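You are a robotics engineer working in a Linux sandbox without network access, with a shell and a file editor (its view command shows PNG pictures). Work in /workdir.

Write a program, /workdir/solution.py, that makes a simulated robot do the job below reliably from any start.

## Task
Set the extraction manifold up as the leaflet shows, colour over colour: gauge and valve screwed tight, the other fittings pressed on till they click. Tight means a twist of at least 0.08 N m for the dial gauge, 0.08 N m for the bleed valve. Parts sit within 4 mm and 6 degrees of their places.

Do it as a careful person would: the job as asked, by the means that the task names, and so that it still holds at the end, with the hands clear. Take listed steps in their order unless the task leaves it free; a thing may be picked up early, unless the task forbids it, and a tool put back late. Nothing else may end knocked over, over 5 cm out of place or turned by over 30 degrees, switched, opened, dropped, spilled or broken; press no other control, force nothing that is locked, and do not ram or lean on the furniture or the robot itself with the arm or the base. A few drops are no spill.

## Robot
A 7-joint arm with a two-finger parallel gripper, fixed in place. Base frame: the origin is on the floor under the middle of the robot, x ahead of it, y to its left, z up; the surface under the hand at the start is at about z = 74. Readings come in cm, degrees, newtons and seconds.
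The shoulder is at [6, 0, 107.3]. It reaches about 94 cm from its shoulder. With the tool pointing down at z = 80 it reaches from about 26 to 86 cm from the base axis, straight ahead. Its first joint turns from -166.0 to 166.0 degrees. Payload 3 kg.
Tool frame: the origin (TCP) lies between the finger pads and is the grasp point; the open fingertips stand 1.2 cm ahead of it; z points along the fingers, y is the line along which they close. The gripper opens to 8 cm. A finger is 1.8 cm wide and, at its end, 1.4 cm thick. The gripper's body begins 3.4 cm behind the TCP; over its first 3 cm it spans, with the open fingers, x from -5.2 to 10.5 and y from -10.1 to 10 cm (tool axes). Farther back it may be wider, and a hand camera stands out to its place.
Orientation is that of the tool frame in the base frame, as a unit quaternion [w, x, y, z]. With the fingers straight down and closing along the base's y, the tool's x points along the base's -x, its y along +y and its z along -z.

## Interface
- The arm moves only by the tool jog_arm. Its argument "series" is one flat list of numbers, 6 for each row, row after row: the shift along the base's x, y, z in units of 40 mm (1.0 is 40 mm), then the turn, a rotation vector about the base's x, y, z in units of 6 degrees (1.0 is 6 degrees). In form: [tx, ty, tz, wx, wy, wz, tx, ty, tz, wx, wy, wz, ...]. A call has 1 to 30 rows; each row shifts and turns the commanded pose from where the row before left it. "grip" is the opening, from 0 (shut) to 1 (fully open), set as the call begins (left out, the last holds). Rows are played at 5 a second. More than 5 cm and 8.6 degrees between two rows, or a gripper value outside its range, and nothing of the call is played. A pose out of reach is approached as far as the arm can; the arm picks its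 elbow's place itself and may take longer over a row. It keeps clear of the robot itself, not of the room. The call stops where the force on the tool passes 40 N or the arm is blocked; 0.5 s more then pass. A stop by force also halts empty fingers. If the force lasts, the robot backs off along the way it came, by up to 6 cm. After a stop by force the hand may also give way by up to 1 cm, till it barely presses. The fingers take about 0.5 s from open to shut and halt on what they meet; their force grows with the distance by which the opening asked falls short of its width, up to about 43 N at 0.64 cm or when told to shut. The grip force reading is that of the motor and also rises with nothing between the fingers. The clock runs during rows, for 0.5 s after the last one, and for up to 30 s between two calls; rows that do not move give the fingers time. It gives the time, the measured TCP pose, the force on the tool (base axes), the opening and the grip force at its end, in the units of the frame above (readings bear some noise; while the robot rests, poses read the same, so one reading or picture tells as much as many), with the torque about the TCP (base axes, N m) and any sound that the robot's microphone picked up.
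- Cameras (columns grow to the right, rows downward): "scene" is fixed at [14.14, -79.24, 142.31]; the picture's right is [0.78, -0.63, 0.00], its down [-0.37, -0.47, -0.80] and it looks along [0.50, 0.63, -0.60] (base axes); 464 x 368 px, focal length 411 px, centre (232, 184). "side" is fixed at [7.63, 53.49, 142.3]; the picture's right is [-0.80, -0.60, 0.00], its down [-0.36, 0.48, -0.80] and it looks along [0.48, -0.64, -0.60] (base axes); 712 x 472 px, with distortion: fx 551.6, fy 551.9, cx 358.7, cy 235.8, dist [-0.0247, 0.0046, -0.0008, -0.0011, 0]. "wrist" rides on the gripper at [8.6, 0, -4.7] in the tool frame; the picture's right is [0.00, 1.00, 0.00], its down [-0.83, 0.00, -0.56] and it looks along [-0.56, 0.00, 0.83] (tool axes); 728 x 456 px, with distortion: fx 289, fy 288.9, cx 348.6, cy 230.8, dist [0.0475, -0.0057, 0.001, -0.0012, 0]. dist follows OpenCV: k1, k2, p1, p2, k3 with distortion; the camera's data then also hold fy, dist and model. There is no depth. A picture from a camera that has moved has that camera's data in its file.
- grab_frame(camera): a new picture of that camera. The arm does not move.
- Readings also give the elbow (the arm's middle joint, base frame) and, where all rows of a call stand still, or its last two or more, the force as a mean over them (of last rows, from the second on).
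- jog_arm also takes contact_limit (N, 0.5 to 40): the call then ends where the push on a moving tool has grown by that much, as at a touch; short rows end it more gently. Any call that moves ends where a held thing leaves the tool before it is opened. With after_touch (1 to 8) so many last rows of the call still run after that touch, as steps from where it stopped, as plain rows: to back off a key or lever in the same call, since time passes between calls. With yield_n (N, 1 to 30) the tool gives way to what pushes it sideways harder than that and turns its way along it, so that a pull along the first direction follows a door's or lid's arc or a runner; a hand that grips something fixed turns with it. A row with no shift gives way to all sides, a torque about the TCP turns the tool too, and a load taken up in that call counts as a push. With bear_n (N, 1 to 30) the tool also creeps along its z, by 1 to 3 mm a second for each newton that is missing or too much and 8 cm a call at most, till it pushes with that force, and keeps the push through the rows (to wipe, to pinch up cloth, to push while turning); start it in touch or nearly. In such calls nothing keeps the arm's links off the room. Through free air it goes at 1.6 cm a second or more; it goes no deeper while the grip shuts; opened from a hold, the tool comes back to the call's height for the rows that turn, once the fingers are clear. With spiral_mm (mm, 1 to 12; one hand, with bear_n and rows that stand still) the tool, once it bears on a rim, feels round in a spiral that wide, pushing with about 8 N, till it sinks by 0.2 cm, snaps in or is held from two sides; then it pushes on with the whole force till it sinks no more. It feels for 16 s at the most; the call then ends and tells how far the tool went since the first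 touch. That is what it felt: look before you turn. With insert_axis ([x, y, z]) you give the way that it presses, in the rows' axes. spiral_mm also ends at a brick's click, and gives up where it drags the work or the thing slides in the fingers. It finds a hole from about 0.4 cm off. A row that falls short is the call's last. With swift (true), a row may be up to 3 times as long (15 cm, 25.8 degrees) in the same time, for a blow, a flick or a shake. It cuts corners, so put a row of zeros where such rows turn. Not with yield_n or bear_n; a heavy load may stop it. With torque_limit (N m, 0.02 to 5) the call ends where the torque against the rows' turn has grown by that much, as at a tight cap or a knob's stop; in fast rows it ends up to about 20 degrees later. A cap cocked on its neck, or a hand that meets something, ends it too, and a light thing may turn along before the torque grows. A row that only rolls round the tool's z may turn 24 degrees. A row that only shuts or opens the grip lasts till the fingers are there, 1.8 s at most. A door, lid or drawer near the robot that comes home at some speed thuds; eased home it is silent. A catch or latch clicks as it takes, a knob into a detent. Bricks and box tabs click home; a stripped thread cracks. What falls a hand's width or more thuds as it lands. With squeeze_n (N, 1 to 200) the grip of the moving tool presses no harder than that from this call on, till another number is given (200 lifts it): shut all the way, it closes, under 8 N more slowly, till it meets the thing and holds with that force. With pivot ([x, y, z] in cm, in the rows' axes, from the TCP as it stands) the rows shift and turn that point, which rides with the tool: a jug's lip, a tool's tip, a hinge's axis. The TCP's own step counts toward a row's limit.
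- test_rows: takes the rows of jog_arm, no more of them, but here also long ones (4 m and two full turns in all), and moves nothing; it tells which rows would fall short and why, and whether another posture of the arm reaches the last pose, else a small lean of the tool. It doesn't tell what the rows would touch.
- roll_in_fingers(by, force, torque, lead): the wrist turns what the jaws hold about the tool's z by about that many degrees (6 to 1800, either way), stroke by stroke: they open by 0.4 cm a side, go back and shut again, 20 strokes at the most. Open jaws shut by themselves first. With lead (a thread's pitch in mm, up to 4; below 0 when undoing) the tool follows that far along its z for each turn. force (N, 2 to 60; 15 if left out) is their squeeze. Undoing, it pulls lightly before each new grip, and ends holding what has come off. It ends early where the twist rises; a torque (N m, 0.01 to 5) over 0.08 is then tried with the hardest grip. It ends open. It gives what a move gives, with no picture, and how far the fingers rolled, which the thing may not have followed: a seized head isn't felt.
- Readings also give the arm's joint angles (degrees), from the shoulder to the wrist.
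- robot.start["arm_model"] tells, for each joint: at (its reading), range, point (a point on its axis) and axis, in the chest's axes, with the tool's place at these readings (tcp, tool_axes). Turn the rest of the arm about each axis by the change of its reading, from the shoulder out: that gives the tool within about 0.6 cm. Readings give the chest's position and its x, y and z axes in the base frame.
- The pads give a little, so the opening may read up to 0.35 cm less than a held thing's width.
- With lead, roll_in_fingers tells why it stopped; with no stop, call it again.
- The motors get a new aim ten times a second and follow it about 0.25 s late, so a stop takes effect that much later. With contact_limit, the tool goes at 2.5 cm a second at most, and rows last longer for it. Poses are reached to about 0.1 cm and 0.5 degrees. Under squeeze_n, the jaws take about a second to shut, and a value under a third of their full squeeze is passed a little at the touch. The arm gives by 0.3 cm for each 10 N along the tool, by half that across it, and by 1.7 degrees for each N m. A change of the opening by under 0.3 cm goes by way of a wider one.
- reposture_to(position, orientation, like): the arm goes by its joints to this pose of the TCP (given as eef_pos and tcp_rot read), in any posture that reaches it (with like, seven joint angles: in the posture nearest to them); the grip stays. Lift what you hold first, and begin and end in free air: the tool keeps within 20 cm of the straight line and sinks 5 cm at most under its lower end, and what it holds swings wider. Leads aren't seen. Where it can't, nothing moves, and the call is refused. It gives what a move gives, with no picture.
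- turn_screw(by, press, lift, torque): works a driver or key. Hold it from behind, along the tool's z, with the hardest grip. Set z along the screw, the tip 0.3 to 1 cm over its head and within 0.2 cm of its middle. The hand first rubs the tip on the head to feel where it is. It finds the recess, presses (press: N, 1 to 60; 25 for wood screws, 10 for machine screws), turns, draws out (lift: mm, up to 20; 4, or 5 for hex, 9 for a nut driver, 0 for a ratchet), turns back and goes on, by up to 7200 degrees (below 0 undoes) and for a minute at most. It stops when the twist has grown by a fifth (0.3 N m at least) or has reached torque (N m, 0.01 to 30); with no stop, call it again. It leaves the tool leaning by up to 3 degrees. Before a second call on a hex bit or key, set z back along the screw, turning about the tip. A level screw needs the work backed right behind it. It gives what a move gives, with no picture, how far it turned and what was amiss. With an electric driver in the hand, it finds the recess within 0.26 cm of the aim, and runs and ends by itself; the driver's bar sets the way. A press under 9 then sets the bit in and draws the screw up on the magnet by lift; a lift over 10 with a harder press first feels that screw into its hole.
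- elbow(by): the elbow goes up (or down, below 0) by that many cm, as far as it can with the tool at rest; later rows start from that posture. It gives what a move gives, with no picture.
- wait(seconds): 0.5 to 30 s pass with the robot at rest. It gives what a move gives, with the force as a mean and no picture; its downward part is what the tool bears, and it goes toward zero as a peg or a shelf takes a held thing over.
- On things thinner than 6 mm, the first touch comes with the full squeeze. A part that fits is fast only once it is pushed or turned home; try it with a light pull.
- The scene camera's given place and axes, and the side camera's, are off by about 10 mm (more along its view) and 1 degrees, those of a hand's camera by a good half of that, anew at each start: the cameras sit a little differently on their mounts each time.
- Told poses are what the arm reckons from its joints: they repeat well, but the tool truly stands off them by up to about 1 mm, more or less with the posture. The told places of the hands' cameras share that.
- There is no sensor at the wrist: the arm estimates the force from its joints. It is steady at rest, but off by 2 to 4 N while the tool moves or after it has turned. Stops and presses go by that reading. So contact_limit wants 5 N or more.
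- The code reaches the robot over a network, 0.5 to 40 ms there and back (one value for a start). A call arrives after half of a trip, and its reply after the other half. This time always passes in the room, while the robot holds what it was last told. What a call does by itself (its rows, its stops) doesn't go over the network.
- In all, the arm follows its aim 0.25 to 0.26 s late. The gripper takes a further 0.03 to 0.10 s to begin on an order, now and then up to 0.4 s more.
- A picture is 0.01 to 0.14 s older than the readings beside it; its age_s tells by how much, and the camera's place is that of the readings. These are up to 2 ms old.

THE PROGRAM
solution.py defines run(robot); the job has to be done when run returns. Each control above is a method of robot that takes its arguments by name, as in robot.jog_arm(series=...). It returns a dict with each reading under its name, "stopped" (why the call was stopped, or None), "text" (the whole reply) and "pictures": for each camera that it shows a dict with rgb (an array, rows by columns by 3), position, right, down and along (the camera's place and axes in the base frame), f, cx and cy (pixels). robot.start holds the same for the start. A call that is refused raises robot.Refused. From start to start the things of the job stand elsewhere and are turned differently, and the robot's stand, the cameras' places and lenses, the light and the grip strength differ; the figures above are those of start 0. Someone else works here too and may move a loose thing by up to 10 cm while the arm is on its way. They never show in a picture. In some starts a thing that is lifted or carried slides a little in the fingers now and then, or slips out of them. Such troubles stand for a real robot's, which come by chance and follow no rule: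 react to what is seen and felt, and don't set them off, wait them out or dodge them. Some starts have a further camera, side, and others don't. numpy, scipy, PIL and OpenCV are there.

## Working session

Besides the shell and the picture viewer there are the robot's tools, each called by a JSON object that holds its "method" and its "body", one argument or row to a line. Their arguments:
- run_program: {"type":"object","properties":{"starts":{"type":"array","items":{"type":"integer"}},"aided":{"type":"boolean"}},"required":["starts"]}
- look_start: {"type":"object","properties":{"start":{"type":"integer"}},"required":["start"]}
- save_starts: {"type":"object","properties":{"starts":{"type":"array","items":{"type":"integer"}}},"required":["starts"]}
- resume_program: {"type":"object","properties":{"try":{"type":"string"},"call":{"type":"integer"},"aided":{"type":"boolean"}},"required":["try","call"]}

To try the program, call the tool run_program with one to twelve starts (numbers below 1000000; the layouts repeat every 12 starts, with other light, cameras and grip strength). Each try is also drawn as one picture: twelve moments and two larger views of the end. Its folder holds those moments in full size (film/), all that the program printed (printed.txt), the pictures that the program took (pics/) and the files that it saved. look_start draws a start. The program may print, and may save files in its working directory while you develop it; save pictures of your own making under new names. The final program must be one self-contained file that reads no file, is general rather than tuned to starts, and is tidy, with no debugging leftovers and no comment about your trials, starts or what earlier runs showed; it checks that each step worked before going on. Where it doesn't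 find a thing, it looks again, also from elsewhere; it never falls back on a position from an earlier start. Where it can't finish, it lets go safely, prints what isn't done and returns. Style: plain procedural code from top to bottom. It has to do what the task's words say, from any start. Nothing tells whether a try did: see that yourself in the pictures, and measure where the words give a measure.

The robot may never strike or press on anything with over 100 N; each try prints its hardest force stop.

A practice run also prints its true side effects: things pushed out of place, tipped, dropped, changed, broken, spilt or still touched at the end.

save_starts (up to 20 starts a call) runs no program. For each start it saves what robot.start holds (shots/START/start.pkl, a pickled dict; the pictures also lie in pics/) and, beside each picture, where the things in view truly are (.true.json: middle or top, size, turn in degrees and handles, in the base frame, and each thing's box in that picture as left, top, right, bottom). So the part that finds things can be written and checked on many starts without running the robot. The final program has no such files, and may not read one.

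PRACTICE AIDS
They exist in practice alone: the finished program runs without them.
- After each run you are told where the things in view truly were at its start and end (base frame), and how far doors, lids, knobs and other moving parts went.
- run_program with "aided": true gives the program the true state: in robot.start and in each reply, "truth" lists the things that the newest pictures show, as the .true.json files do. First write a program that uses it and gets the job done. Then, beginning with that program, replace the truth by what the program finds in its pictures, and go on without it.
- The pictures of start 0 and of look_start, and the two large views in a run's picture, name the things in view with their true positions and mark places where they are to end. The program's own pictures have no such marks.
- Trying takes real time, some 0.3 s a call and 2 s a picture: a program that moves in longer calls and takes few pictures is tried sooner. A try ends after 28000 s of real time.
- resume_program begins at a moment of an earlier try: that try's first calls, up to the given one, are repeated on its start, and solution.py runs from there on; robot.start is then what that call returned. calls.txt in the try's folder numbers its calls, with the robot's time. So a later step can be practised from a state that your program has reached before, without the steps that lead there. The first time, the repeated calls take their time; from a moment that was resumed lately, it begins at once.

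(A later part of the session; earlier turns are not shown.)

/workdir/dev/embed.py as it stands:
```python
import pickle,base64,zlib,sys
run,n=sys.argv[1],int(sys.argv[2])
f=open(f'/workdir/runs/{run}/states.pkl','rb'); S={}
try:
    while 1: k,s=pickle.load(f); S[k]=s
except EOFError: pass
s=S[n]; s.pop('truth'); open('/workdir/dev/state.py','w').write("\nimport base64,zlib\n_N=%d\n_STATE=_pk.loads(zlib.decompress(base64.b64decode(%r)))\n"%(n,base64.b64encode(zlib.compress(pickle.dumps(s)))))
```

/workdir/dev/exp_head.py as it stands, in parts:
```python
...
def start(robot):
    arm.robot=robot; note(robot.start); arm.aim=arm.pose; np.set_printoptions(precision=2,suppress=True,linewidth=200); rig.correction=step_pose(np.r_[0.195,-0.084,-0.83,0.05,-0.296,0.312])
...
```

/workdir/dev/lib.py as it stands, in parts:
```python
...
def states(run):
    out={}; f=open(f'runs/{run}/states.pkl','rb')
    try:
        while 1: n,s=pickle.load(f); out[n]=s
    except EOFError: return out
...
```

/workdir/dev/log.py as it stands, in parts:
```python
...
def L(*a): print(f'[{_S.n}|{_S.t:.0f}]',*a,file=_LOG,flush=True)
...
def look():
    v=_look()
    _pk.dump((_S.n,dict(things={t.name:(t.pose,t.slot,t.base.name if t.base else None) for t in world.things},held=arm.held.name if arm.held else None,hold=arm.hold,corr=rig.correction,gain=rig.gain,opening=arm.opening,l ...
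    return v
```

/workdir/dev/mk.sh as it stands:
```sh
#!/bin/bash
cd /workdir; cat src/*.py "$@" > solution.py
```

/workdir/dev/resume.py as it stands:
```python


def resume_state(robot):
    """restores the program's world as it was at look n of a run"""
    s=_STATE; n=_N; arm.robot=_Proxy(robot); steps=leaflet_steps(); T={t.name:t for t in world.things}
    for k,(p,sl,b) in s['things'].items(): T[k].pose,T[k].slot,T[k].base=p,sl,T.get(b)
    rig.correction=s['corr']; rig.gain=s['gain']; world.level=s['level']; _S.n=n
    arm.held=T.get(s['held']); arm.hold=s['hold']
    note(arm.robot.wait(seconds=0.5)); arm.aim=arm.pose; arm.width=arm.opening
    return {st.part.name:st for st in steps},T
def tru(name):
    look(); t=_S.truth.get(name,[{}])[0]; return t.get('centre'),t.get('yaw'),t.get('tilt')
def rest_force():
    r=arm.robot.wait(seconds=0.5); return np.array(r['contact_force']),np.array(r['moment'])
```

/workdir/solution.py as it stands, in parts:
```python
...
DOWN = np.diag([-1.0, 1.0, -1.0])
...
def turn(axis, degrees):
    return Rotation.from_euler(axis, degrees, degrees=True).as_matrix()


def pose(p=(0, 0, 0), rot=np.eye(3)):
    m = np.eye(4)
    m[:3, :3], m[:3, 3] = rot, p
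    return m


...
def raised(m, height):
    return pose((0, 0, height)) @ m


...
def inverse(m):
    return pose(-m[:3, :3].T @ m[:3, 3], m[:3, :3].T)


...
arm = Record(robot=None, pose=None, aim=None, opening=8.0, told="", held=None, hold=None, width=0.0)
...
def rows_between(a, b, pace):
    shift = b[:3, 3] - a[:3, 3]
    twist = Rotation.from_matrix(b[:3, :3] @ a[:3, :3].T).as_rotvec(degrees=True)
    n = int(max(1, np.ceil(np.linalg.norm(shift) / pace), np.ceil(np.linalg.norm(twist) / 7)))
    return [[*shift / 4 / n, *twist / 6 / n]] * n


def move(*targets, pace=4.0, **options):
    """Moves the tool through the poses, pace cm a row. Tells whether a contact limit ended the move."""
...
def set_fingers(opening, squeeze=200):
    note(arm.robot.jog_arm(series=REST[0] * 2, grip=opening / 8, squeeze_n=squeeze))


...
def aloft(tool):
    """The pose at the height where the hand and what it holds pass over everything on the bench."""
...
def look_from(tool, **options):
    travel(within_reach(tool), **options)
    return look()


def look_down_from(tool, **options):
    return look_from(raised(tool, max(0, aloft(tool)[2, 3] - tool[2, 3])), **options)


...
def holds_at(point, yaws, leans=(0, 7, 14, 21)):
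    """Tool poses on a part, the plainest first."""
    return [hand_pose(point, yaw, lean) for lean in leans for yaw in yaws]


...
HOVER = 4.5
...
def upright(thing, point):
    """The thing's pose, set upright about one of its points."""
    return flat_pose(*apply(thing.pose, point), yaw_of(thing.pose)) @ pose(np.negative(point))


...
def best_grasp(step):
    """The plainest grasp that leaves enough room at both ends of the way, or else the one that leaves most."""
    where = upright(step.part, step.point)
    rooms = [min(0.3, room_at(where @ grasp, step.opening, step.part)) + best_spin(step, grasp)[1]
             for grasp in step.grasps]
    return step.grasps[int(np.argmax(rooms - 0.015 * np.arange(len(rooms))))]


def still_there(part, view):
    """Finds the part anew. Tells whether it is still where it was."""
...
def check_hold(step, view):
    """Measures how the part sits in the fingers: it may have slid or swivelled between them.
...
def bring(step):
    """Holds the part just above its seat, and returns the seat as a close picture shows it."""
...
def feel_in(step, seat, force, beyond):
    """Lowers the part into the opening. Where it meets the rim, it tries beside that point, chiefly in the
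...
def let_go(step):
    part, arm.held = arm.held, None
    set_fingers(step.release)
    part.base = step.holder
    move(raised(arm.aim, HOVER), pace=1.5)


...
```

View /workdir/start0/pics/000_side.png

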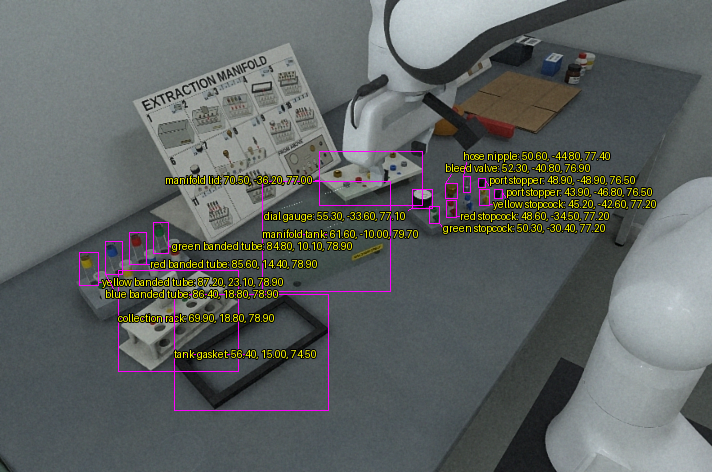

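```bash
cd /workdir && for s in 12 13 14 15 16 17 18 19 20 21 22 23; do echo "== $s"; python3 dev/ev.py 022_start$s 170 12; done
```

```text
== 12
[124|192] check_seat fit yellow tube 0.31 d [ 0.01 0. 0.08 -0.29 0.27 0. ] err [-0.06 -0.04 0.06] yaw 0.3 tilt 0.4/0 <yellow tube>
[231|527] pick fit nipple 0.21 d [-0.01 -0.01 0.06 -0.12 0. 0. ] err [ 0.02 -0. -0.55] yaw 0.6 tilt 0.5/1 <nipple>
[231|527] pick fit nipple 0.34 d [-0. -0.01 0.3 -0.24 0. -0. ] err [ 0.02 0.01 -0.81] yaw 0.6 tilt 0.6/1 <nipple>
[231|527] pick fit nipple 0.42 d [-0.02 0.02 -0.33 0.49 0. -0.01] err [0. 0. 0.07] yaw 0.6 tilt 0.4/1 <nipple>
[315|655] pick fit yellow stopcock 0.35 d [-0.03 -0.03 0.52 -0. 0.25 -0.08] err [-0.03 -0.16 0.16] yaw 0.3 tilt 0.3/1 <yellow stopcock>
[315|655] pick fit yellow stopcock 0.04 d [-0.01 -0.02 0.12 -0. 0.06 -0.07] err [-0.01 -0.15 -0.75] yaw 0.3 tilt 0.1/1 <yellow stopcock>
[315|655] pick fit yellow stopcock 0.35 d [ 0. -0.02 -0.45 -0. 0.1 -0.12] err [-0.01 -0.15 0.18] yaw 0.2 tilt 0.2/1 <yellow stopcock>
== 13
[128|200] stays fit gasket 0.36 d [ 0.02 0.05 -0.01 -0.04 -0.02 -0.03] err [ 0.12 -0.01 0.04] yaw 0.2 tilt 0.1/0 <gasket>
[128|200] stays fit gasket 0.36 d [-0.01 -0.03 0.08 -0.03 -0.01 0.2 ] err [ 0.1 -0.01 0.03] yaw 0.2 tilt 0.0/0 <gasket>
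[128|200] stays fit gasket 0.54 d [-0.78 -0.05 0.07 0.02 0. 0.23] err [ 1.37 -0.01 0.03] yaw 0.2 tilt 0.0/0 <gasket>
[128|200] stays fit gasket 0.09 d [ 0.49 -0.16 0.07 0.01 -0.02 0.19] err [-2.69 -0.01 0.03] yaw 0.2 tilt 0.0/0 <gasket>
[128|200] search_bench gasket <gasket>
[279|610] jog_arm stopped in row 9: the held thing left the tool; the commanded pose is now the measured one ['heard: thud'] F [0.5, 0.8, -3.0] w 0.0 [] <right stopper>
[279|610] ! bring right stopper the right stopper slipped out of the fingers <right stopper>
[281|614] stays fit right stopper 0.00 d [-0.01 0.08 0. -0.1 -0.02 -0. ] err [-11.32 -2.57 18.64] yaw 2.2 tilt 0.7/90 <right stopper>
[281|614] stays fit right stopper 0.00 d [ 0. 0. 0. 0. 0. -0.] err [ 13.88 7.65 -13.29] yaw 89.0 tilt 0.0/0 <right stopper>
[281|614] ! pick right stopper lost <right stopper>
[283|617] stays fit right stopper 0.00 d [-0.03 0.05 0. -0.07 -0.04 0. ] err [-11.33 -2.58 18.65] yaw 2.2 tilt 0.7/90 <right stopper>
[283|617] stays fit right stopper 0.00 d [ 0. 0. 0. 0. 0. -0.] err [ 13.88 7.64 -13.29] yaw 89.0 tilt 0.0/0 <right stopper>
..31 lines
== 14
[32|58] ! pick rack the rack slipped out of the fingers <rack>
[34|61] stays fit rack 0.00 d [-0.04 -0.05 -0.01 -0. 0. -0.04] err [-0.25 -3.03 8.05] yaw -3.1 tilt 0.3/0 <rack>
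[328|647] pick fit yellow stopcock 0.14 d [ 0.02 -0.03 -0.03 -0. -0.24 0.3 ] err [-0.09 -0.19 -0. ] yaw -0.1 tilt 0.3/0 <yellow stopcock>
[328|647] pick fit yellow stopcock 0.20 d [ 0.01 -0.03 0.46 -0. -0.2 0.36] err [-0.1 -0.19 -0.01] yaw -0.0 tilt 0.3/0 <yellow stopcock>
[328|647] pick fit yellow stopcock 0.01 d [ 0.01 -0.03 -0. -0. -0.09 0.1 ] err [-0.1 -0.19 -0.98] yaw -0.3 tilt 0.2/0 <yellow stopcock>
[328|647] pick fit yellow stopcock 0.00 d [ 0.01 -0.02 -0. -0. -0.11 0.06] err [-0.09 -0.18 0.52] yaw -0.3 tilt 0.2/0 <yellow stopcock>
[334|655] bring fit yellow stopcock 0.09 d [ 0.01 -0.01 -0.14 -0. -0.1 0.05] err [-0.1 -0.19 -0.6 ] yaw -0.0 tilt 0.2/0 <yellow stopcock>
[334|655] bring fit yellow stopcock 0.09 d [-0.01 -0.02 0.34 -0. 0.1 0.03] err [-0.12 -0.19 -0.62] yaw -0.0 tilt 0.2/0 <yellow stopcock>
[334|655] bring fit yellow stopcock 0.01 d [ 0.01 -0.02 -0. -0. -0.1 0.06] err [-0.1 -0.19 0.54] yaw -0.0 tilt 0.2/0 <yellow stopcock>
[370|704] pick fit blue stopcock 0.16 d [-0.01 0.03 -0.28 0. 0.14 -0.1 ]  <blue stopcock>
[370|704] pick fit blue stopcock 0.16 d [-0.03 0.02 0.21 0. 0.33 -0.1 ]  <blue stopcock>
[370|704] pick fit blue stopcock 0.55 d [ 0.03 0.03 -0.49 0. -0.29 0.43]  <blue stopcock>
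..19 lines
== 15
[104|164] sink 4.25 lateral [-0.05 -0.01] <blue tube>
[319|644] pick fit yellow stopcock 0.01 d [-0. 0.01 0. 0. 0.02 -0.01] err [ 0.02 -0.18 -0.48] yaw -0.2 tilt 0.1/1 <yellow stopcock>
[319|644] pick fit yellow stopcock 0.01 d [-0. 0. 0. 0. 0.01 -0. ] err [ 0.02 -0.18 -0.98] yaw -0.2 tilt 0.1/1 <yellow stopcock>
[319|644] pick fit yellow stopcock 0.45 d [-0.01 0.01 -0.46 -0. 0.19 -0.49] err [ 0.01 -0.18 0.06] yaw -0.7 tilt 0.2/1 <yellow stopcock>
[325|651] bring fit yellow stopcock 0.09 d [-0. 0.02 -0. 0. 0.05 -0.02] err [-0.01 -0.12 -0.47] yaw -0.3 tilt 0.1/0 <yellow stopcock>
[325|651] bring fit yellow stopcock 0.02 d [-0.01 0.02 0.09 0. 0.1 0.03] err [-0.02 -0.13 -0.88] yaw -0.3 tilt 0.1/0 <yellow stopcock>
[325|651] bring fit yellow stopcock 0.35 d [ 0.02 0.03 -0.44 0. -0.14 0.14] err [ 0.01 -0.12 0.09] yaw -0.1 tilt 0.2/0 <yellow stopcock>
[388|735] bring fit red cartridge 0.39 d [ 0.03 -0.03 0.58 -0.26 -0.22 0.01]  <red cartridge>
[388|735] bring fit red cartridge 0.05 d [-0.12 0.05 0.18 0.84 0.7 -0. ]  <red cartridge>
[388|735] bring fit red cartridge 0.25 d [ 0.17 -0.28 0.03 -2.4 -2.01 0.02]  <red cartridge>
== 16
[318|650] pick fit yellow stopcock 0.51 d [ 0.01 -0.03 0.45 -0. -0.1 0.36] err [-0.13 -0.16 -0.02] yaw -0.1 tilt 0.4/0 <yellow stopcock>
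[318|650] pick fit yellow stopcock 0.02 d [ 0.01 -0.03 -0. -0. -0.04 0.07] err [-0.14 -0.16 -0.97] yaw -0.4 tilt 0.4/0 <yellow stopcock>
[318|650] pick fit yellow stopcock 0.09 d [ 0.02 -0.04 -0.18 -0. -0.24 0.09] err [-0.13 -0.16 0.35] yaw -0.3 tilt 0.5/0 <yellow stopcock>
[324|658] bring fit yellow stopcock 0.16 d [ 0.02 -0.03 -0.05 -0. -0.23 0.11] err [-0.13 -0.12 -0.5 ] yaw -0.3 tilt 0.4/0 <yellow stopcock>
[324|658] bring fit yellow stopcock 0.03 d [ 0.01 -0.04 0.08 -0. -0.09 0.09] err [-0.13 -0.13 -0.87] yaw -0.3 tilt 0.3/0 <yellow stopcock>
[324|658] bring fit yellow stopcock 0.02 d [ 0.01 -0.03 -0. -0. -0.14 0.08] err [-0.12 -0.12 0.55] yaw -0.3 tilt 0.3/0 <yellow stopcock>
[358|704] jog_arm stopped in row 1: the force on the tool passed its limit at 40 N (the readings are from after the stop); the commanded pose is now the measured one [] F <blue stopcock>
[360|705] pick fit blue stopcock 0.60 d [ 0.05 0.03 -0.31 0. -0.67 0.97]  <blue stopcock>
[387|740] bring fit red cartridge 0.00 d [ 0.03 -0.02 -0.11 -0.23 -0.19 0. ]  <red cartridge>
[387|740] bring fit red cartridge 0.02 d [-0.07 0.12 0.17 0.97 0.81 0. ]  <red cartridge>
[387|740] bring fit red cartridge 0.24 d [ 0.19 -0.26 -0. -2.37 -1.98 0.04]  <red cartridge>
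== 17
[64|106] grasp heading 7 lean 7 room -0.89 ((1.2722218725854067e-14), (0.26374681032141)) <green tube>
[127|196] stays fit gasket 0.37 d [ 0.05 0.07 0. 0.03 -0.04 -0.02] err [-0. -0.01 0.06] yaw 0.2 tilt 0.0/0 <gasket>
[127|196] stays fit gasket 0.39 d [-0.02 -0.01 0.09 0.04 -0.02 0.2 ] err [-0.01 -0.01 0.05] yaw 0.2 tilt 0.0/0 <gasket>
[127|196] stays fit gasket 0.59 d [-0.79 -0.19 0.09 0.03 -0.02 0.21] err [ 1.25 -0.01 0.05] yaw 0.2 tilt 0.0/0 <gasket>
[127|196] stays fit gasket 0.09 d [ 0.06 0.04 0.09 0.02 -0.03 0.19] err [-3.16 -0.01 0.04] yaw 0.2 tilt 0.0/0 <gasket>
[129|198] stays fit gasket 0.14 d [ 0.01 -0. 0.02 0.01 -0.02 -0.02] err [ 1.26 -0.01 0.07] yaw 0.2 tilt 0.1/0 <gasket>
[129|198] stays fit gasket 0.14 d [-0.84 -0.19 0.11 0.02 -0.02 0.19] err [ 1.26 -0.01 0.06] yaw 0.2 tilt 0.0/0 <gasket>
[129|198] stays fit gasket 0.09 d [ 0.21 -0.08 0.09 0.02 -0.03 0.18] err [-4.15 -0.01 0.05] yaw 0.2 tilt 0.0/0 <gasket>
[131|200] stays fit gasket 0.43 d [ 0.02 -0.03 0.03 -0. -0.02 -0. ] err [-0. -0.04 0.08] yaw 0.2 tilt 0.0/0 <gasket>
[131|200] stays fit gasket 0.43 d [-0.04 -0.03 0.12 0.01 -0.02 0.21] err [-0. -0.04 0.07] yaw 0.2 tilt 0.0/0 <gasket>
[131|200] stays fit gasket 0.09 d [ 0.19 0.02 0.11 0.02 -0.04 0.19] err [-2.99 -0.04 0.07] yaw 0.2 tilt 0.0/0 <gasket>
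[131|200] stays fit gasket 0.83 d [-0.82 -0.22 0.12 0.01 -0.02 0.21] err [ 1.25 -0.04 0.07] yaw 0.2 tilt 0.0/0 <gasket>
..40 lines
== 18
[125|192] stays fit gasket 0.22 d [ 0.02 -0.41 0.07 -0. -0.01 -0.01] err [-0.01 0.01 0.07] yaw 0.2 tilt 0.0/0 <gasket>
[125|192] stays fit gasket 0.22 d [-0.5 0.01 0.09 -0. -0. 0.19] err [-0.01 0.01 0.06] yaw 0.2 tilt 0.0/0 <gasket>
[125|192] stays fit gasket 0.09 d [ 0.33 0.01 0.08 0.01 -0.02 0.17] err [-2.38 0.02 0.05] yaw 0.2 tilt 0.0/0 <gasket>
[125|192] stays fit gasket 0.25 d [-0.2 0.03 0.08 0.01 0. 0.21] err [3.89 0.02 0.06] yaw 0.2 tilt 0.0/0 <gasket>
[125|192] search_bench gasket <gasket>
[254|558] pick fit left stopper 0.01 d [ 0. -0.01 -0.02 -0. -0.01 0. ] err [ 0.08 0.01 -0.51] yaw 0.3 tilt 0.0/0 <left stopper>
[254|558] pick fit left stopper 0.01 d [-0.01 -0. 0.42 -0. 0.09 0. ] err [ 0.07 0.02 -0.57] yaw 0.3 tilt 0.1/0 <left stopper>
[254|558] pick fit left stopper 0.16 d [ 0.02 0.01 -0.26 0. -0.31 0. ] err [0.09 0.03 0.25] yaw 0.3 tilt 0.3/0 <left stopper>
[302|630] bring fit red stopcock 0.21 d [-0.02 -0.01 0.02 -0.34 0. -0.76] err [-0.2 -0.25 -0.01] yaw -25.5 tilt 0.4/1 <red stopcock>
[302|630] bring fit red stopcock 0.00 d [ 0. 0. 0.13 -0.03 0. -0.01] err [-0.18 -0.24 -0.41] yaw -24.7 tilt 0.1/1 <red stopcock>
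[302|630] bring fit red stopcock 0.01 d [-0.02 -0. -0.19 0. 0. -0.51] err [-0.2 -0.25 -1.22] yaw -25.2 tilt 0.1/1 <red stopcock>
[302|630] bring fit red stopcock 0.02 d [ 0.07 -0. -0.09 -0.03 -0. 1.44] err [-0.1 -0.24 0.38] yaw -23.3 tilt 0.1/1 <red stopcock>
..26 lines
== 19
[24|53] stays fit rack 0.04 d [ 0.33 -0.2 -0.01 0. -0.01 2.5 ] err [ 5.77 -2.32 -0.05] yaw 2.3 tilt 0.0/0 <rack>
[127|197] check_seat fit yellow tube 0.32 d [ 0.01 0. 0.03 -0.24 0.51 0. ] err [-0.12 0.04 0.04] yaw 0.1 tilt 0.6/0 <yellow tube>
[127|197] grasp heading 75 lean 0 room -0.72 (0, 0.3) <gasket>
[317|662] pick fit yellow stopcock 0.03 d [ 0.01 -0.03 0.06 -0. -0.06 0.02] err [-0.03 -0.17 0.09] yaw -0.2 tilt 0.1/0 <yellow stopcock>
[317|662] pick fit yellow stopcock 0.00 d [0. 0. 0. 0. 0. 0.] err [-0.04 -0.13 -0.47] yaw -0.2 tilt 0.1/0 <yellow stopcock>
[317|662] pick fit yellow stopcock 0.00 d [0. 0. 0. 0. 0. 0.] err [-0.04 -0.13 -0.97] yaw -0.2 tilt 0.1/0 <yellow stopcock>
[317|662] pick fit yellow stopcock 0.00 d [ 0. 0. -0.07 0. -0.02 -0. ] err [-0.04 -0.13 0.46] yaw -0.2 tilt 0.1/0 <yellow stopcock>
[338|690] pick fit green stopcock 0.00 d [ 0. -0. -0.03 -0. -0.01 0. ] err [-0.25 -0.19 3.04] yaw -42.4 tilt 0.2/1 <green stopcock>
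[338|690] pick fit green stopcock 0.00 d [ 0. -0. -0.13 -0. -0.04 0. ] err [-0.25 -0.19 2.44] yaw -42.4 tilt 0.2/1 <green stopcock>
[338|690] pick fit green stopcock 0.00 d [0. 0. 0. 0. 0. 0.] err [-0.25 -0.19 2.07] yaw -42.4 tilt 0.2/1 <green stopcock>
[338|690] pick fit green stopcock 0.00 d [-0.01 -0. 0.26 -0. 0.05 -0. ] err [-0.26 -0.19 3.83] yaw -42.4 tilt 0.1/1 <green stopcock>
[339|692] jog_arm stopped in row 3: the held thing left the tool; the commanded pose is now the measured one [] F [-0.1, -0.1, 0.2] w 0.0 [] <green stopcock>
..30 lines
== 20
[316|636] pick fit yellow stopcock 0.25 d [-0. 0.04 0.11 0. -0.02 0.29] err [ 0.18 -0.04 0.23] yaw 0.9 tilt 0.1/1 <yellow stopcock>
[316|636] pick fit yellow stopcock 0.00 d [0. 0. 0. 0. 0. 0.] err [ 0.18 -0.08 -0.39] yaw 0.6 tilt 0.1/1 <yellow stopcock>
[316|636] pick fit yellow stopcock 0.00 d [-0.01 0.04 0. 0. 0.09 -0.02] err [ 0.18 -0.03 -0.89] yaw 0.6 tilt 0.2/1 <yellow stopcock>
[316|636] pick fit yellow stopcock 0.19 d [ 0.02 0.04 -0.37 0. -0.14 0.34] err [ 0.2 -0.04 0.24] yaw 0.9 tilt 0.2/1 <yellow stopcock>
[322|644] bring fit yellow stopcock 0.09 d [-0.01 0.03 0.02 0. 0.06 -0.01] err [ 0.15 -0.12 -0.38] yaw 0.3 tilt 0.2/1 <yellow stopcock>
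[322|644] bring fit yellow stopcock 0.01 d [-0. 0.03 0. 0. 0.04 -0.01] err [ 0.15 -0.12 -0.89] yaw 0.3 tilt 0.2/1 <yellow stopcock>
[322|644] bring fit yellow stopcock 0.36 d [ 0.02 0.03 -0.38 0. -0.16 0.1 ] err [ 0.18 -0.12 0.22] yaw 0.4 tilt 0.4/1 <yellow stopcock>
[364|700] bring fit blue stopcock 0.09 d [-0. 0.01 -0.01 0. 0.02 -0.01]  <blue stopcock>
[364|700] bring fit blue stopcock 0.01 d [-0.01 0.01 0.13 0. 0.09 -0.1 ]  <blue stopcock>
[364|700] bring fit blue stopcock 0.51 d [ 0.01 0.01 -0.43 0. -0.11 0.11]  <blue stopcock>
[385|729] bring fit red cartridge 0.09 d [ 0.04 0.09 -0.17 0.36 0.3 -0. ]  <red cartridge>
[385|729] bring fit red cartridge 0.01 d [ 0.05 0.04 -0. 0.06 0.05 0.02]  <red cartridge>
== 21
[192|292] jog_arm stopped in row 7: the held thing left the tool; the commanded pose is now the measured one [] F [-0.2, -1.5, -0.5] w 0.0 [] <gauge>
[192|292] ! bring gauge the gauge slipped out of the fingers <gauge>
[194|297] stays fit gauge 0.01 d [ 0.16 -0.08 -0. -0.03 0.14 -0. ] err [ -1. -12.51 17.64] yaw -9.7 tilt 0.3/180 <gauge>
[194|297] ! pick gauge lost <gauge>
[196|299] stays fit gauge 0.01 d [ 0.09 -0.08 -0. 0.06 0.22 -0. ] err [ -1.1 -12.48 17.66] yaw -9.7 tilt 0.5/180 <gauge>
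[196|299] ! pick gauge lost <gauge>
[196|299] ! mount gauge the gauge could not be put in its place <gauge>
[226|423] pick fit nipple 0.27 d [-0. 0. 0.21 -0.05 -0. 0. ] err [ 0.21 -0.15 -0.42] yaw -0.4 tilt 0.0/1 <nipple>
[226|423] pick fit nipple 0.25 d [ 0.02 0. -0.04 0.07 -0. 0. ] err [ 0.23 -0.15 -1.18] yaw -0.4 tilt 0.2/1 <nipple>
[226|423] pick fit nipple 0.51 d [ 0. -0.01 -0.32 -0.12 0. -0.01] err [ 0.21 -0.15 0.04] yaw -0.4 tilt 0.0/1 <nipple>
[232|430] bring fit nipple 0.29 d [-0.03 -0.01 0.08 -0.06 0. 0.01] err [ 0.16 -0.12 -0.46] yaw 0.4 tilt 0.3/0 <nipple>
[232|430] bring fit nipple 0.32 d [-0.05 0.02 0.06 0.18 -0. 0. ] err [ 0.14 -0.12 -0.98] yaw 0.4 tilt 0.3/0 <nipple>
..27 lines
== 22
[22|50] stays fit rack 0.03 d [ 0.41 0.38 0.07 0.01 0.02 -0.68] err [ 5.98 -0.1 -0.02] yaw -0.2 tilt 0.0/0 <rack>
[24|52] stays fit rack 0.03 d [-0.04 0.5 0.04 -0. 0. -0.06] err [ 5.22 -0.01 0.01] yaw -0.2 tilt 0.1/0 <rack>
[318|647] pick fit yellow stopcock 0.48 d [-0. 0. 0.54 -0. -0.06 0.07] err [ 0.01 -0.21 0.04] yaw 0.7 tilt 0.2/0 <yellow stopcock>
[318|647] pick fit yellow stopcock 0.02 d [-0. 0.02 0. 0. 0.04 -0.04] err [ 0.02 -0.19 -0.99] yaw 0.6 tilt 0.2/0 <yellow stopcock>
[318|647] pick fit yellow stopcock 0.43 d [ 0.02 -0. -0.44 -0. -0.17 0.08] err [ 0.03 -0.21 0.06] yaw 0.7 tilt 0.2/0 <yellow stopcock>
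[324|654] bring fit yellow stopcock 0.11 d [-0.01 0.01 0. 0. 0.08 -0.03] err [ 0.04 -0.22 -0.59] yaw 0.5 tilt 0.3/0 <yellow stopcock>
[324|654] bring fit yellow stopcock 0.03 d [-0. 0. 0.09 -0. 0.01 -0.05] err [ 0.04 -0.22 -1.01] yaw 0.5 tilt 0.3/0 <yellow stopcock>
[324|654] bring fit yellow stopcock 0.02 d [-0.01 0.01 0. 0. 0.08 -0.02] err [ 0.04 -0.22 0.41] yaw 0.6 tilt 0.3/0 <yellow stopcock>
[345|682] bring fit green stopcock 0.08 d [-0.06 0.23 -0.04 0. 0.59 -0.42] err [-0.02 -0.08 0.1 ] yaw 26.1 tilt 0.5/3 <green stopcock>
[345|682] bring fit green stopcock 0.00 d [-0.07 0.2 0.34 0. 0.62 -0.33] err [-0.02 -0.11 -0.02] yaw 26.2 tilt 0.5/3 <green stopcock>
[345|682] bring fit green stopcock 0.00 d [ 0.02 0.01 -0.56 0. -0.13 0. ] err [ 0.03 -0.3 -1.43] yaw 26.6 tilt 0.3/3 <green stopcock>
[345|682] bring fit green stopcock 0.04 d [-0.03 0.23 -0.35 0. 0.34 -0.01] err [ 0. -0.08 0.28] yaw 26.6 tilt 0.3/3 <green stopcock>
..16 lines
== 23
[124|194] check_seat fit yellow tube 0.33 d [ 0.01 0. 0.09 -0.15 0.55 -0. ] err [-0.04 0.02 0.08] yaw -0.2 tilt 0.6/0 <yellow tube>
[316|662] pick fit yellow stopcock 0.04 d [-0.01 -0.03 0.13 -0. 0.06 -0.09] err [ 0.06 -0.14 0.09] yaw 0.1 tilt 0.2/0 <yellow stopcock>
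[316|662] pick fit yellow stopcock 0.00 d [0. 0. 0. 0. 0. 0.] err [ 0.07 -0.11 -0.54] yaw 0.1 tilt 0.2/0 <yellow stopcock>
[316|662] pick fit yellow stopcock 0.01 d [ 0.01 0.13 -0. 0. -0.07 -0. ] err [ 0.07 0.02 -1.04] yaw 0.1 tilt 0.3/0 <yellow stopcock>
[316|662] pick fit yellow stopcock 0.04 d [ 0.04 -0.02 -0.33 -0. -0.44 0.34] err [ 0.1 -0.14 0.13] yaw 0.5 tilt 0.6/0 <yellow stopcock>
[322|670] bring fit yellow stopcock 0.14 d [-0. -0.01 0.06 -0. -0. -0. ] err [ 0.15 -0.15 -0.49] yaw -0.2 tilt 0.1/0 <yellow stopcock>
[322|670] bring fit yellow stopcock 0.02 d [ 0. -0. -0. -0. -0.01 0.01] err [ 0.15 -0.15 -1.05] yaw -0.1 tilt 0.1/0 <yellow stopcock>
[322|670] bring fit yellow stopcock 0.50 d [ 0.03 -0. -0.38 -0. -0.4 0.16] err [ 0.17 -0.15 0.07] yaw 0.0 tilt 0.5/0 <yellow stopcock>
```

```bash
cd /workdir && grep -n -A14 'mount green stopcock' runs/022_start19/log.txt | cut -c1-420; sed -n 332,342p runs/022_start19/calls.txt | cut -c1-250; echo; grep -A22 'mount red stopcock' runs/022_start18/log.txt | cut -c1-330
```

```text
223:[329|677] mount green stopcock
224-[329|677]   grasp heading 124 lean 0 room 1.76 (0, 0.3)
225-[331|679]    still_ther fit green stopcock 1.00 d [-0.01  0.01 -0.    0.26 -0.02  0.  ] err [-0.04 -0.14  0.06] yaw -0.2 tilt 0.2/0
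226-[333|685]    still_ther fit green stopcock 1.00 d [-0.    0.01 -0.01  0.31 -0.06  0.  ] err [-0.02 -0.14  0.05] yaw -0.3 tilt 0.5/0
227-[338|690]    pick fit green stopcock 0.00 d [ 0.   -0.   -0.03 -0.   -0.01  0.  ] err [-0.25 -0.19  3.04] yaw -42.4 tilt 0.2/1
228-[338|690]    pick fit green stopcock 0.00 d [ 0.   -0.   -0.13 -0.   -0.04  0.  ] err [-0.25 -0.19  2.44] yaw -42.4 tilt 0.2/1
229-[338|690]    pick fit green stopcock 0.00 d [0. 0. 0. 0. 0. 0.] err [-0.25 -0.19  2.07] yaw -42.4 tilt 0.2/1
230-[338|690]    pick fit green stopcock 0.00 d [-0.01 -0.    0.26 -0.    0.05 -0.  ] err [-0.26 -0.19  3.83] yaw -42.4 tilt 0.1/1
231-[339|692]    jog_arm stopped in row 3: the held thing left the tool; the commanded pose is now the measured one [] F [-0.1, -0.1, 0.2] w 0.0 []
232-[339|692] TEXT time: 691.7 | eef_pos: [49.13, -31.04, 84.51] | tcp_rot: [0.0, 0.717, -0.697, 0.004] | contact_force: [-0.1, -0.1, 0.2] | moment: [0.15, -0.13, -0.22] | grip_width: 0.0 | grasp_force: 29.0 | joint angles: [-19.4, 19.8, -15.5, 131.3, 10.4, 29.6, -134.6] | elbow: [22.4, -8.11, 134.28] | joints allow a turn about the tool's z of: [290.0, -120.0] | chest position: [-0.01, 0.0, 107.31] | chest axes: [[1
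233-[339|692]  ! pick green stopcock the green stopcock slipped out of the fingers
234-[339|692]   grasp heading 124 lean 0 room 1.86 (0, 0.3)
235-[341|697]    stays fit green stopcock 0.00 d [ 0.  0.  0.  0. -0.  0.] err [-0.11 -0.12  4.96] yaw -42.4 tilt 0.5/0
236-[341|697]  ! pick green stopcock lost
237-[341|697]   grasp heading 124 lean 0 room 1.86 (0, 0.3)
--
240:[343|699]  ! mount green stopcock the green stopcock could not be put in its place
241-[343|699] mount blue stopcock
242-[343|699]   grasp heading 41 lean 0 room 1.69 (0, 0.3)
243-[345|703]    still_ther fit blue stopcock 0.94 d [ 0.01  0.03 -0.    0.07 -0.09  0.  ] 
244-[347|709]    still_ther fit blue stopcock 1.00 d [-0.01  0.01 -0.01 -0.05  0.08 -0.  ] 
245-[352|715]    pick fit blue stopcock 0.54 d [-0.04  0.04  0.3   0.52  0.   -2.08] 
246-[352|715]    pick fit blue stopcock 0.00 d [-0.05 -0.01 -0.   -0.06  0.   -1.21] 
247-[352|715]    pick fit blue stopcock 0.01 d [-0.05 -0.    0.01 -0.01  0.   -0.86] 
248-[352|715]    pick fit blue stopcock 0.53 d [-0.04  0.04 -0.2   0.55  0.   -2.07] 
249-[353|716]   picked w 1.12
250-[356|719]    stays fit lid 0.94 d [-0.04  0.05  0.03  0.01 -0.03  0.06] err [-0.07  0.03  0.01] yaw 0.0 tilt 0.2/0
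251-[358|722]    bring fit blue stopcock 0.74 d [-0.04 -0.04 -0.   -0.76  0.   -0.98] 
252-[358|722]    stays fit lid 0.88 d [-0.    0.    0.02  0.04  0.11  0.09] err [-0.07  0.03  0.03] yaw 0.1 tilt 0.2/0
253-[360|726]    jog_arm stopped in row 9: the force on the tool changed by as much as was asked; the commanded pose now lies on the row's line, as far along as the tool got ['heard: snap'] F [-2.5, 0.3, 0.7] w 1.12 []
254-[360|726]   sink 0.06 lateral [ 0.04 -0.05]
332 684.7 s jog_arm
333 684.7 s grab_frame
334 686.1 s jog_arm
335 688.2 s jog_arm
336 689.4 s jog_arm
337 690.5 s jog_arm
338 690.5 s grab_frame
339 691.7 s jog_arm
340 697.2 s jog_arm
341 697.2 s grab_frame
342 699.1 s jog_arm

[287|607] mount red stopcock
[287|607]   grasp heading 35 lean 0 room 0.91 (0, 0.3)
[289|610]    still_ther fit red stopcock 1.00 d [ 0.01  0.02 -0.    0.07  0.04  0.  ] err [-0.04 -0.24 -0.02] yaw 0.3 tilt 0.1/0
[291|616]    still_ther fit red stopcock 1.00 d [-0.01  0.   -0.01  0.05 -0.01  0.  ] err [-0.03 -0.22  0.  ] yaw 0.2 tilt 0.1/0
[296|623]    pick fit red stopcock 0.63 d [ 0.    0.06  0.03  0.83 -0.    0.01] err [ 0.04 -0.22  0.03] yaw 0.2 tilt 0.8/0
[297|624]   picked w 1.12
[300|627]    stays fit lid 0.96 d [ 0.03  0.05 -0.02  0.    0.04  0.02] err [-0.03  0.04 -0.06] yaw 0.3 tilt 0.3/0
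[302|630]    bring fit red stopcock 0.21 d [-0.02 -0.01  0.02 -0.34  0.   -0.76] err [-0.2  -0.25 -0.01] yaw -25.5 tilt 0.4/1
[302|630]    bring fit red stopcock 0.00 d [ 0.    0.    0.13 -0.03  0.   -0.01] err [-0.18 -0.24 -0.41] yaw -24.7 tilt 0.1/1
[302|630]    bring fit red stopcock 0.01 d [-0.02 -0.   -0.19  0.    0.   -0.51] err [-0.2  -0.25 -1.22] yaw -25.2 tilt 0.1/1
[302|630]    bring fit red stopcock 0.02 d [ 0.07 -0.   -0.09 -0.03 -0.    1.44] err [-0.1  -0.24  0.38] yaw -23.3 tilt 0.1/1
[302|630]    stays fit lid 0.97 d [ 0.01 -0.01  0.01  0.07 -0.2  -0.1 ] err [-0.03  0.03 -0.05] yaw 0.2 tilt 0.1/0
[304|634]    jog_arm stopped in row 9: the force on the tool changed by as much as was asked; the commanded pose now lies on the row's line, as far along as the tool got ['heard: snap'] F [1.4, -0.6, -0.2] w 1.09 []
[304|634]   sink 0.09 lateral [0.01 0.01]
[308|638]    TRUTH red stopcock [52.4, -8.2, 91.0] -37.0 -> [52.4, -8.3, 89.1] -36.0 0
[308|638]    check_seat fit red stopcock 0.73 d [ 0.02  0.01 -0.04 -0.13  0.63 -0.25] err [-0.2  -0.14 -0.09] yaw -26.1 tilt 0.6/0
[308|638] mount yellow stopcock
[308|638]   grasp heading 131 lean 0 room 2.33 (0, 0.3)
[310|641]    still_ther fit yellow stopcock 0.73 d [-0.01 -0.   -0.    0.17  0.11 -0.  ] err [-0.02 -0.16 -0.04] yaw 0.2 tilt 0.1/0
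[312|647]    still_ther fit yellow stopcock 0.65 d [-0.02  0.03 -0.    0.3   0.04  0.  ] err [-0.04 -0.13 -0.02] yaw 0.2 tilt 0.4/0
[317|653]    pick fit yellow stopcock 0.17 d [-0.01  0.05  0.03  0.    0.1   0.18] err [ 0.03 -0.13  0.05] yaw 0.4 tilt 0.1/1
[317|653]    pick fit yellow stopcock 0.17 d [-0.04  0.05  0.5   0.    0.36 -0.02] err [ 0.01 -0.13  0.02] yaw 0.2 tilt 0.3/1
[317|653]    pick fit yellow stopcock 0.00 d [-0.    0.01 -0.    0.    0.02 -0.01] err [ 0.03 -0.17 -0.99] yaw 0.2 tilt 0.1/1
```

```bash
cd /workdir && for s in 12 14 15 16 17 18 20 21 22 23; do echo "== $s"; grep -A14 'mount .* stopcock' runs/022_start$s/log.txt | grep -E 'mount|grasp heading|picked' | sed -e 's/np.float64//g' -e 's/\[[0-9|]*\]//' | tr '\n' ' ' | sed -e 's/mount/\n/g' -e 's/  */ /g' | cut -c1-120; done 2>&1 | grep -v cartridge | head -70
```

```text
== 12
 
 red stopcock grasp heading 13 lean 0 room 0.91 (0, 0.3) picked w 1.1 
 yellow stopcock grasp heading 111 lean 0 room 2.34 (0, 0.3) picked w 1.1 
 green stopcock grasp heading 98 lean 0 room 2.34 (0, 0.3) picked w 1.1 
 blue stopcock grasp heading 107 lean 0 room 2.34 (0, 0.3) picked w 1.1 
== 14
 
 red stopcock grasp heading 55 lean 0 room 0.91 (0, 0.3) picked w 1.15 
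 yellow stopcock grasp heading 150 lean 0 room 2.33 (0, 0.3) picked w 1.12 
 green stopcock grasp heading 143 lean 0 room 2.33 (0, 0.3) picked w 1.12 
 blue stopcock grasp heading 148 lean 0 room 2.33 (0, 0.3) picked w 1.12 
== 15
 
 red stopcock grasp heading 111 lean 0 room 2.34 (0, 0.3) picked w 1.12 
 yellow stopcock grasp heading 119 lean 0 room 2.34 (0, 0.3) picked w 1.12 
 green stopcock grasp heading 106 lean 0 room 0.39 (0, 0.3) picked w 1.12 
 blue stopcock grasp heading 115 lean 0 room 2.34 (0, 0.3) picked w 1.12 
== 16
 
 red stopcock grasp heading 20 lean 0 room 0.43 (0, 0.3) picked w 1.12 
 yellow stopcock grasp heading 117 lean 0 room 2.33 (0, 0.3) picked w 1.1 
 green stopcock grasp heading 106 lean 0 room 0.76 (0, 0.3) picked w 1.12 
 blue stopcock grasp heading 114 lean 0 room 2.34 (0, 0.3) picked w 1.09 
== 17
 
 red stopcock grasp heading 100 lean 0 room 2.33 (0, 0.3) picked w 1.09 
 yellow stopcock grasp heading 108 lean 0 room 2.33 (0, 0.3) picked w 1.1 
 green stopcock grasp heading 96 lean 7 room 0.68 (0, 0.3) picked w 1.09 
 blue stopcock grasp heading 104 lean 0 room 2.33 (0, 0.3) grasp heading 104 lean 0 room 2.33 (0, 0.3) picked w 1.1 
== 18
 
 red stopcock grasp heading 35 lean 0 room 0.91 (0, 0.3) picked w 1.12 
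 yellow stopcock grasp heading 131 lean 0 room 2.33 (0, 0.3) picked w 1.12 
 green stopcock grasp heading 122 lean 0 room 1.77 (0, 0.3) picked w 1.12 
 blue stopcock grasp heading 128 lean 0 room 2.34 (0, 0.3) picked w 1.09 
== 20
 
 red stopcock grasp heading 44 lean 0 room 0.91 (0, 0.3) picked w 1.12 
 yellow stopcock grasp heading 140 lean 0 room 2.34 (0, 0.3) picked w 1.1 
 green stopcock grasp heading 130 lean 0 room 2.34 (0, 0.3) picked w 1.1 
 blue stopcock grasp heading 137 lean 0 room 2.34 (0, 0.3) picked w 1.1 
== 21
 
 red stopcock grasp heading 103 lean 0 room 2.33 (0, 0.3) picked w 1.12 
 yellow stopcock grasp heading 112 lean 0 room 2.33 (0, 0.3) picked w 1.12 
 green stopcock grasp heading 99 lean 14 room -0.1 (0, 0.3) picked w 1.12 
 blue stopcock grasp heading 108 lean 0 room 2.33 (0, 0.3) picked w 1.12 
== 22
 
 red stopcock grasp heading 51 lean 0 room 0.91 (0, 0.3) picked w 1.12 
 yellow stopcock grasp heading 147 lean 0 room 2.06 (0, 0.3) picked w 1.11 
 green stopcock grasp heading 137 lean 0 room 2.33 (0, 0.3) picked w 1.11 
 blue stopcock grasp heading 144 lean 0 room 2.09 (0, 0.3) picked w 1.11 
== 23
 
 red stopcock grasp heading 27 lean 0 room 0.91 (0, 0.3) picked w 1.12 
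 yellow stopcock grasp heading 125 lean 0 room 2.34 (0, 0.3) picked w 1.12 
 green stopcock grasp heading 112 lean 0 room 1.18 (0, 0.3) picked w 1.12 
 blue stopcock grasp heading 121 lean 0 room 2.33 (0, 0.3) picked w 1.12 
```

```bash
cd /workdir && grep -h -B3 -A1 'left the tool' runs/0{15,16,18,19,20,21,22}*/log.txt | grep -v -e ' fit ' | cut -c1-260; grep -l 'left the tool\|slipped' runs/*/log.txt runs/*/printed.txt; sed -n 272,280p runs/022_start13/calls.txt; sed -n 184,193p runs/022_start21/calls.txt; sed -n 28,33p runs/022_start14/calls.txt
```

```text
[245|316]   picked w 4.03
[247|318]    jog_arm stopped in row 7: the held thing left the tool; the commanded pose is now the measured one ['heard: thud'] F [-0.2, 0.6, 2.1] w 0.0 []
[247|318] TEXT time: 317.7 | eef_pos: [57.57, -27.7, 94.94] | tcp_rot: [0.004, 0.189, 0.982, -0.001] | contact_force: [-0.2, 0.6, 2.1] | moment: [-0.01, -0.21, -0.18] | grip_width: 0.0 | grasp_force: 0.1 | joint angles: [-16.4, 14.9, -12.3, 118.6, 4.4, 46.5, -
[247|318]  ! bring gauge the gauge slipped out of the fingers
--
[277|607]   picked w 1.14
[279|610]    jog_arm stopped in row 9: the held thing left the tool; the commanded pose is now the measured one ['heard: thud'] F [0.5, 0.8, -3.0] w 0.0 []
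[279|610] TEXT time: 609.5 | eef_pos: [53.43, -34.58, 96.1] | tcp_rot: [0.006, 0.077, 0.997, -0.003] | contact_force: [0.5, 0.8, -3.0] | moment: [0.07, 0.07, 0.0] | grip_width: 0.0 | grasp_force: 29.6 | joint angles: [-9.6, 15.2, -27.5, 118.0, 9.4, 48.1, -33.7
[279|610]  ! bring right stopper the right stopper slipped out of the fingers
--
[339|692]    jog_arm stopped in row 3: the held thing left the tool; the commanded pose is now the measured one [] F [-0.1, -0.1, 0.2] w 0.0 []
[339|692] TEXT time: 691.7 | eef_pos: [49.13, -31.04, 84.51] | tcp_rot: [0.0, 0.717, -0.697, 0.004] | contact_force: [-0.1, -0.1, 0.2] | moment: [0.15, -0.13, -0.22] | grip_width: 0.0 | grasp_force: 29.0 | joint angles: [-19.4, 19.8, -15.5, 131.3, 10.4, 29.6, 
[339|692]  ! pick green stopcock the green stopcock slipped out of the fingers
--
[190|290]   picked w 4.04
[192|292]    jog_arm stopped in row 7: the held thing left the tool; the commanded pose is now the measured one [] F [-0.2, -1.5, -0.5] w 0.0 []
[192|292] TEXT time: 292.3 | eef_pos: [54.17, -24.86, 94.73] | tcp_rot: [0.002, -0.517, 0.856, 0.0] | contact_force: [-0.2, -1.5, -0.5] | moment: [0.24, -0.12, -0.08] | grip_width: 0.0 | grasp_force: 20.5 | joint angles: [-5.9, 9.0, -21.6, 127.6, 5.0, 44.0, -9
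[192|292]  ! bring gauge the gauge slipped out of the fingers
runs/015_start0/log.txt
runs/016_start0/log.txt
runs/022_start13/log.txt
runs/022_start14/log.txt
runs/022_start19/log.txt
runs/022_start21/log.txt
runs/015_start0/printed.txt
runs/016_start0/printed.txt
runs/022_start13/printed.txt
runs/022_start14/printed.txt
runs/022_start19/printed.txt
runs/022_start21/printed.txt
272 601.6 s jog_arm
273 603.8 s jog_arm
274 604.9 s jog_arm
275 606.0 s jog_arm
276 606.0 s grab_frame
277 607.2 s jog_arm
278 607.2 s grab_frame
279 609.5 s jog_arm
280 613.8 s jog_arm
184 282.7 s grab_frame
185 284.6 s jog_arm
186 286.7 s jog_arm
187 287.8 s jog_arm
188 288.9 s jog_arm
189 288.9 s grab_frame
190 290.3 s jog_arm
191 290.3 s grab_frame
192 292.3 s jog_arm
193 296.9 s jog_arm
28 54.0 s jog_arm
29 55.1 s jog_arm
30 56.2 s jog_arm
31 56.2 s grab_frame
32 57.7 s jog_arm
33 60.6 s jog_arm
```

```bash
cd /workdir && python3 - <<'E'
import pickle,numpy as np
s=pickle.load(open('shots/0/start.pkl','rb'))
print(s.keys())
import json
print(json.dumps(s['arm_model'],default=str)[:2500])
E
cat shots/0/pics/*side*.true.json | head -c 1500
```

```text
dict_keys(['stopped', 'text', 'time', 'eef_pos', 'tcp_rot', 'contact_force', 'moment', 'grip_width', 'grasp_force', 'joint angles', 'elbow', 'chest position', 'chest axes', 'pictures', 'arm_model'])
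{"at": [-0.57, -35.59, -0.76, 153.2, -0.53, 62.35, -0.99], "range": [[-164.0, 164.0], [-99.0, 99.0], [-164.0, 164.0], [6.0, 174.0], [-164.0, 164.0], [-33.0, 179.0], [-209.0, 119.0]], "point": [[6.0, 0.0, 0.0], [6.0, 0.0, 0.0], [-12.39, 0.18, 25.7], [-5.68, 0.01, 30.5], [32.16, -0.7, 20.01], [32.16, -0.7, 20.01], [40.96, -0.85, 9.32]], "axis": [[0.0, 0.0, 1.0], [0.0099, 1.0, 0.0], [-0.582, 0.0058, 0.8132], [0.0208, 0.9998, 0.0078], [0.886, -0.0148, -0.4635], [0.0165, 0.9999, -0.0004], [0.0006, -0.0004, -1.0]], "slides": [false, false, false, false, false, false, false], "tcp": [40.97, -0.85, -0.68], "tool_axes": [[-1.0, -0.0007, -0.0006], [-0.0007, 1.0, -0.0004], [0.0006, -0.0004, -1.0]]}
{"time_s": 0.0, "things": [{"name": "manifold tank", "centre": [61.6, -10.0, 79.7], "size": [21.0, 10.5, 11.5], "yaw": -110.0, "tilt": 0, "foot_top_z": [74.0, 85.5], "box": [262, 181, 390, 291]}, {"name": "collection rack", "centre": [69.9, 18.8, 78.9], "size": [18.7, 8.2, 9.8], "yaw": -88.0, "tilt": 0, "foot_top_z": [74.0, 83.8], "box": [118, 270, 238, 371]}, {"name": "tank gasket", "centre": [56.4, 15.0, 74.5], "size": [21.8, 11.3, 1.1], "yaw": -99.0, "tilt": 0, "foot_top_z": [74.0, 75.1], "box": [174, 294, 328, 410]}, {"name": "manifold lid", "centre": [70.5, -36.2, 77.0], "size": [21.4, 10.9, 6.0], "yaw": -108.0, "tilt": 0, "foot_top_z": [74.0, 80.0], "box": [319, 151, 422, 205]}, {"name": "red banded tube", "centre": [85.6, 14.4, 78.9], "size": [1.6, 1.6, 8.6], "yaw": -101.0, "tilt": 0, "foot_top_z": [74.6, 83.2], "box": [129, 232, 146, 264]}, {"name": "yellow banded tube", "centre": [87.2, 23.1, 78.9], "size": [1.6, 1.6, 8.6], "yaw": -101.0, "tilt": 0, "foot_top_z": [74.6, 83.2], "box": [79, 252, 98, 285]}, {"name": "green banded tube", "centre": [84.8, 10.1, 78.9], "size": [1.6, 1.6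, 8.6], "yaw": -101.0, "tilt": 0, "foot_top_z": [74.6, 83.2], "box": [153, 222, 168, 253]}, {"name": "blue banded tube", "centre": [86.4, 18.8, 78.9], "size": [1.6, 1.6, 8.6], "yaw": -101.0, "tilt": 0, "foot_top_z": [74.6, 83.2], "box": [105, 241, 122, 274]}, {"name": "dial gauge", "centre": [55.3, -33.6, 77.1], "size": [4.1, 4.1, 3.8], "yaw": -113.0, "tilt": 0, "foot_top_z": [75.2, 79.0], "
```

```bash
cd /workdir && cp -r src src_v2 && grep -n 'mount .*stopcock\|mount red cart\|mount gauge' runs/022_start12/log.txt; python3 - <<'E'
import sys; sys.path.insert(0,'dev')
from lib import *
S=states('022_start12'); print([n for n in S if 280<n<320])
t=S[list(S)[-1]]['truth']
for n in S:
    for k,v in S[n]['truth'].items(): t[k]=v
for k,v in t.items(): print(k,v[0]['size'])
E
```

```text
117:[180|278] mount gauge
186:[285|610] mount red stopcock
199:[306|640] mount yellow stopcock
215:[327|670] mount green stopcock
228:[348|698] mount blue stopcock
240:[369|726] mount red cartridge
[285, 287, 289, 294, 296, 298, 300, 306, 308, 310, 315, 317, 319]
tank [21.0, 10.5, 11.5]
rack [18.7, 8.2, 9.8]
gasket [21.8, 11.3, 1.1]
lid [21.4, 10.9, 6.0]
red tube [1.6, 1.6, 8.6]
yellow tube [1.6, 1.6, 8.6]
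green tube [1.6, 1.6, 8.6]
blue tube [1.6, 1.6, 8.6]
gauge [4.1, 4.1, 3.8]
valve [2.4, 2.4, 3.4]
nipple [1.5, 1.5, 4.4]
stopper [1.2, 1.2, 2.4]
red stopcock [1.2, 2.4, 3.8]
yellow stopcock [1.2, 2.4, 3.8]
green stopcock [1.2, 2.4, 3.8]
```

```bash
cd /workdir && cat > dev/x.py <<'E'

def run(robot):
    S,T=resume_state(robot); R=arm.robot
    for colour in ('red','yellow'):
        st=S[colour+' stopcock']; part=st.part
        st.grasps=holds_at((0,-0.5,3.0),(90,)); st.point=np.array((0,-0.5,3.0)); st.opening=3.6; st.release=3.0
        grasp=best_grasp(st)
        still_there(part, look_down_from(upright(part, st.point) @ grasp, grip=st.opening / 8))
        still_there(part, look_from(raised(upright(part, st.point) @ grasp, HOVER)))
        target=upright(part,st.point)@grasp
        move(target,pace=1,contact_limit=10); L('before',tru(part.name),rest_force())
        set_fingers(0); L('width',arm.opening,tru(part.name),rest_force())
        arm.held, arm.width, arm.hold, part.base = part, arm.opening, inverse(grasp), None
        move(raised(target,3),pace=1.5); check_hold(st,look()); L('lifted',tru(part.name),arm.opening)
        move(raised(target,8))
        seat=bring(st)
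        if colour=='red':
            arm.told=''; h=feel_in(st,seat,14,0.5); L('h',h,'snap' in arm.told,tru(part.name),rest_force())
            for k in range(6):
                tgt=pose(seat[:3,3],turn('z',6))@pose(-seat[:3,3])@arm.aim
                move(tgt); L('turned',k,tru(part.name),tru('lid'),rest_force(),arm.opening)
            let_go(st); L('released',tru(part.name))
        else:
            tgt=seat@inverse(arm.hold)
            for h in (0.8,0.6,0.5,0.4,0.3,0.2):
                arm.told=''; move(raised(tgt,h),pace=0.2); L('at',h,'snap' in arm.told,tru(part.name),rest_force()[0])
                if h==0.5:
                    arm.held=None; set_fingers(3.0); L('let go',tru(part.name),'snap' in arm.told); set_fingers(0); L('w',arm.opening)
            arm.held=part; let_go(st)
    move(aloft(arm.aim))
    for tgt in (pose((45,-25,77),turn('y',40)@DOWN),pose((45,-25,77),turn('y',-40)@DOWN),pose((38,-5,77),turn('y',55)@DOWN),pose((52,-10,90),turn('y',-70)@DOWN),pose((90,-10,90),turn('y',50)@DOWN)):
        rows=rows_between(arm.aim,tgt,4)
        r=R.test_rows(series=np.ravel(rows[:30]).tolist()); L({k:v for k,v in r.items() if k!='pictures'})
E
python3 dev/embed.py 022_start12 285; dev/mk.sh dev/log.py dev/state.py dev/resume.py dev/x.py; python3 -c "import ast;ast.parse(open('solution.py').read())"
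```

```text
(no output)
```

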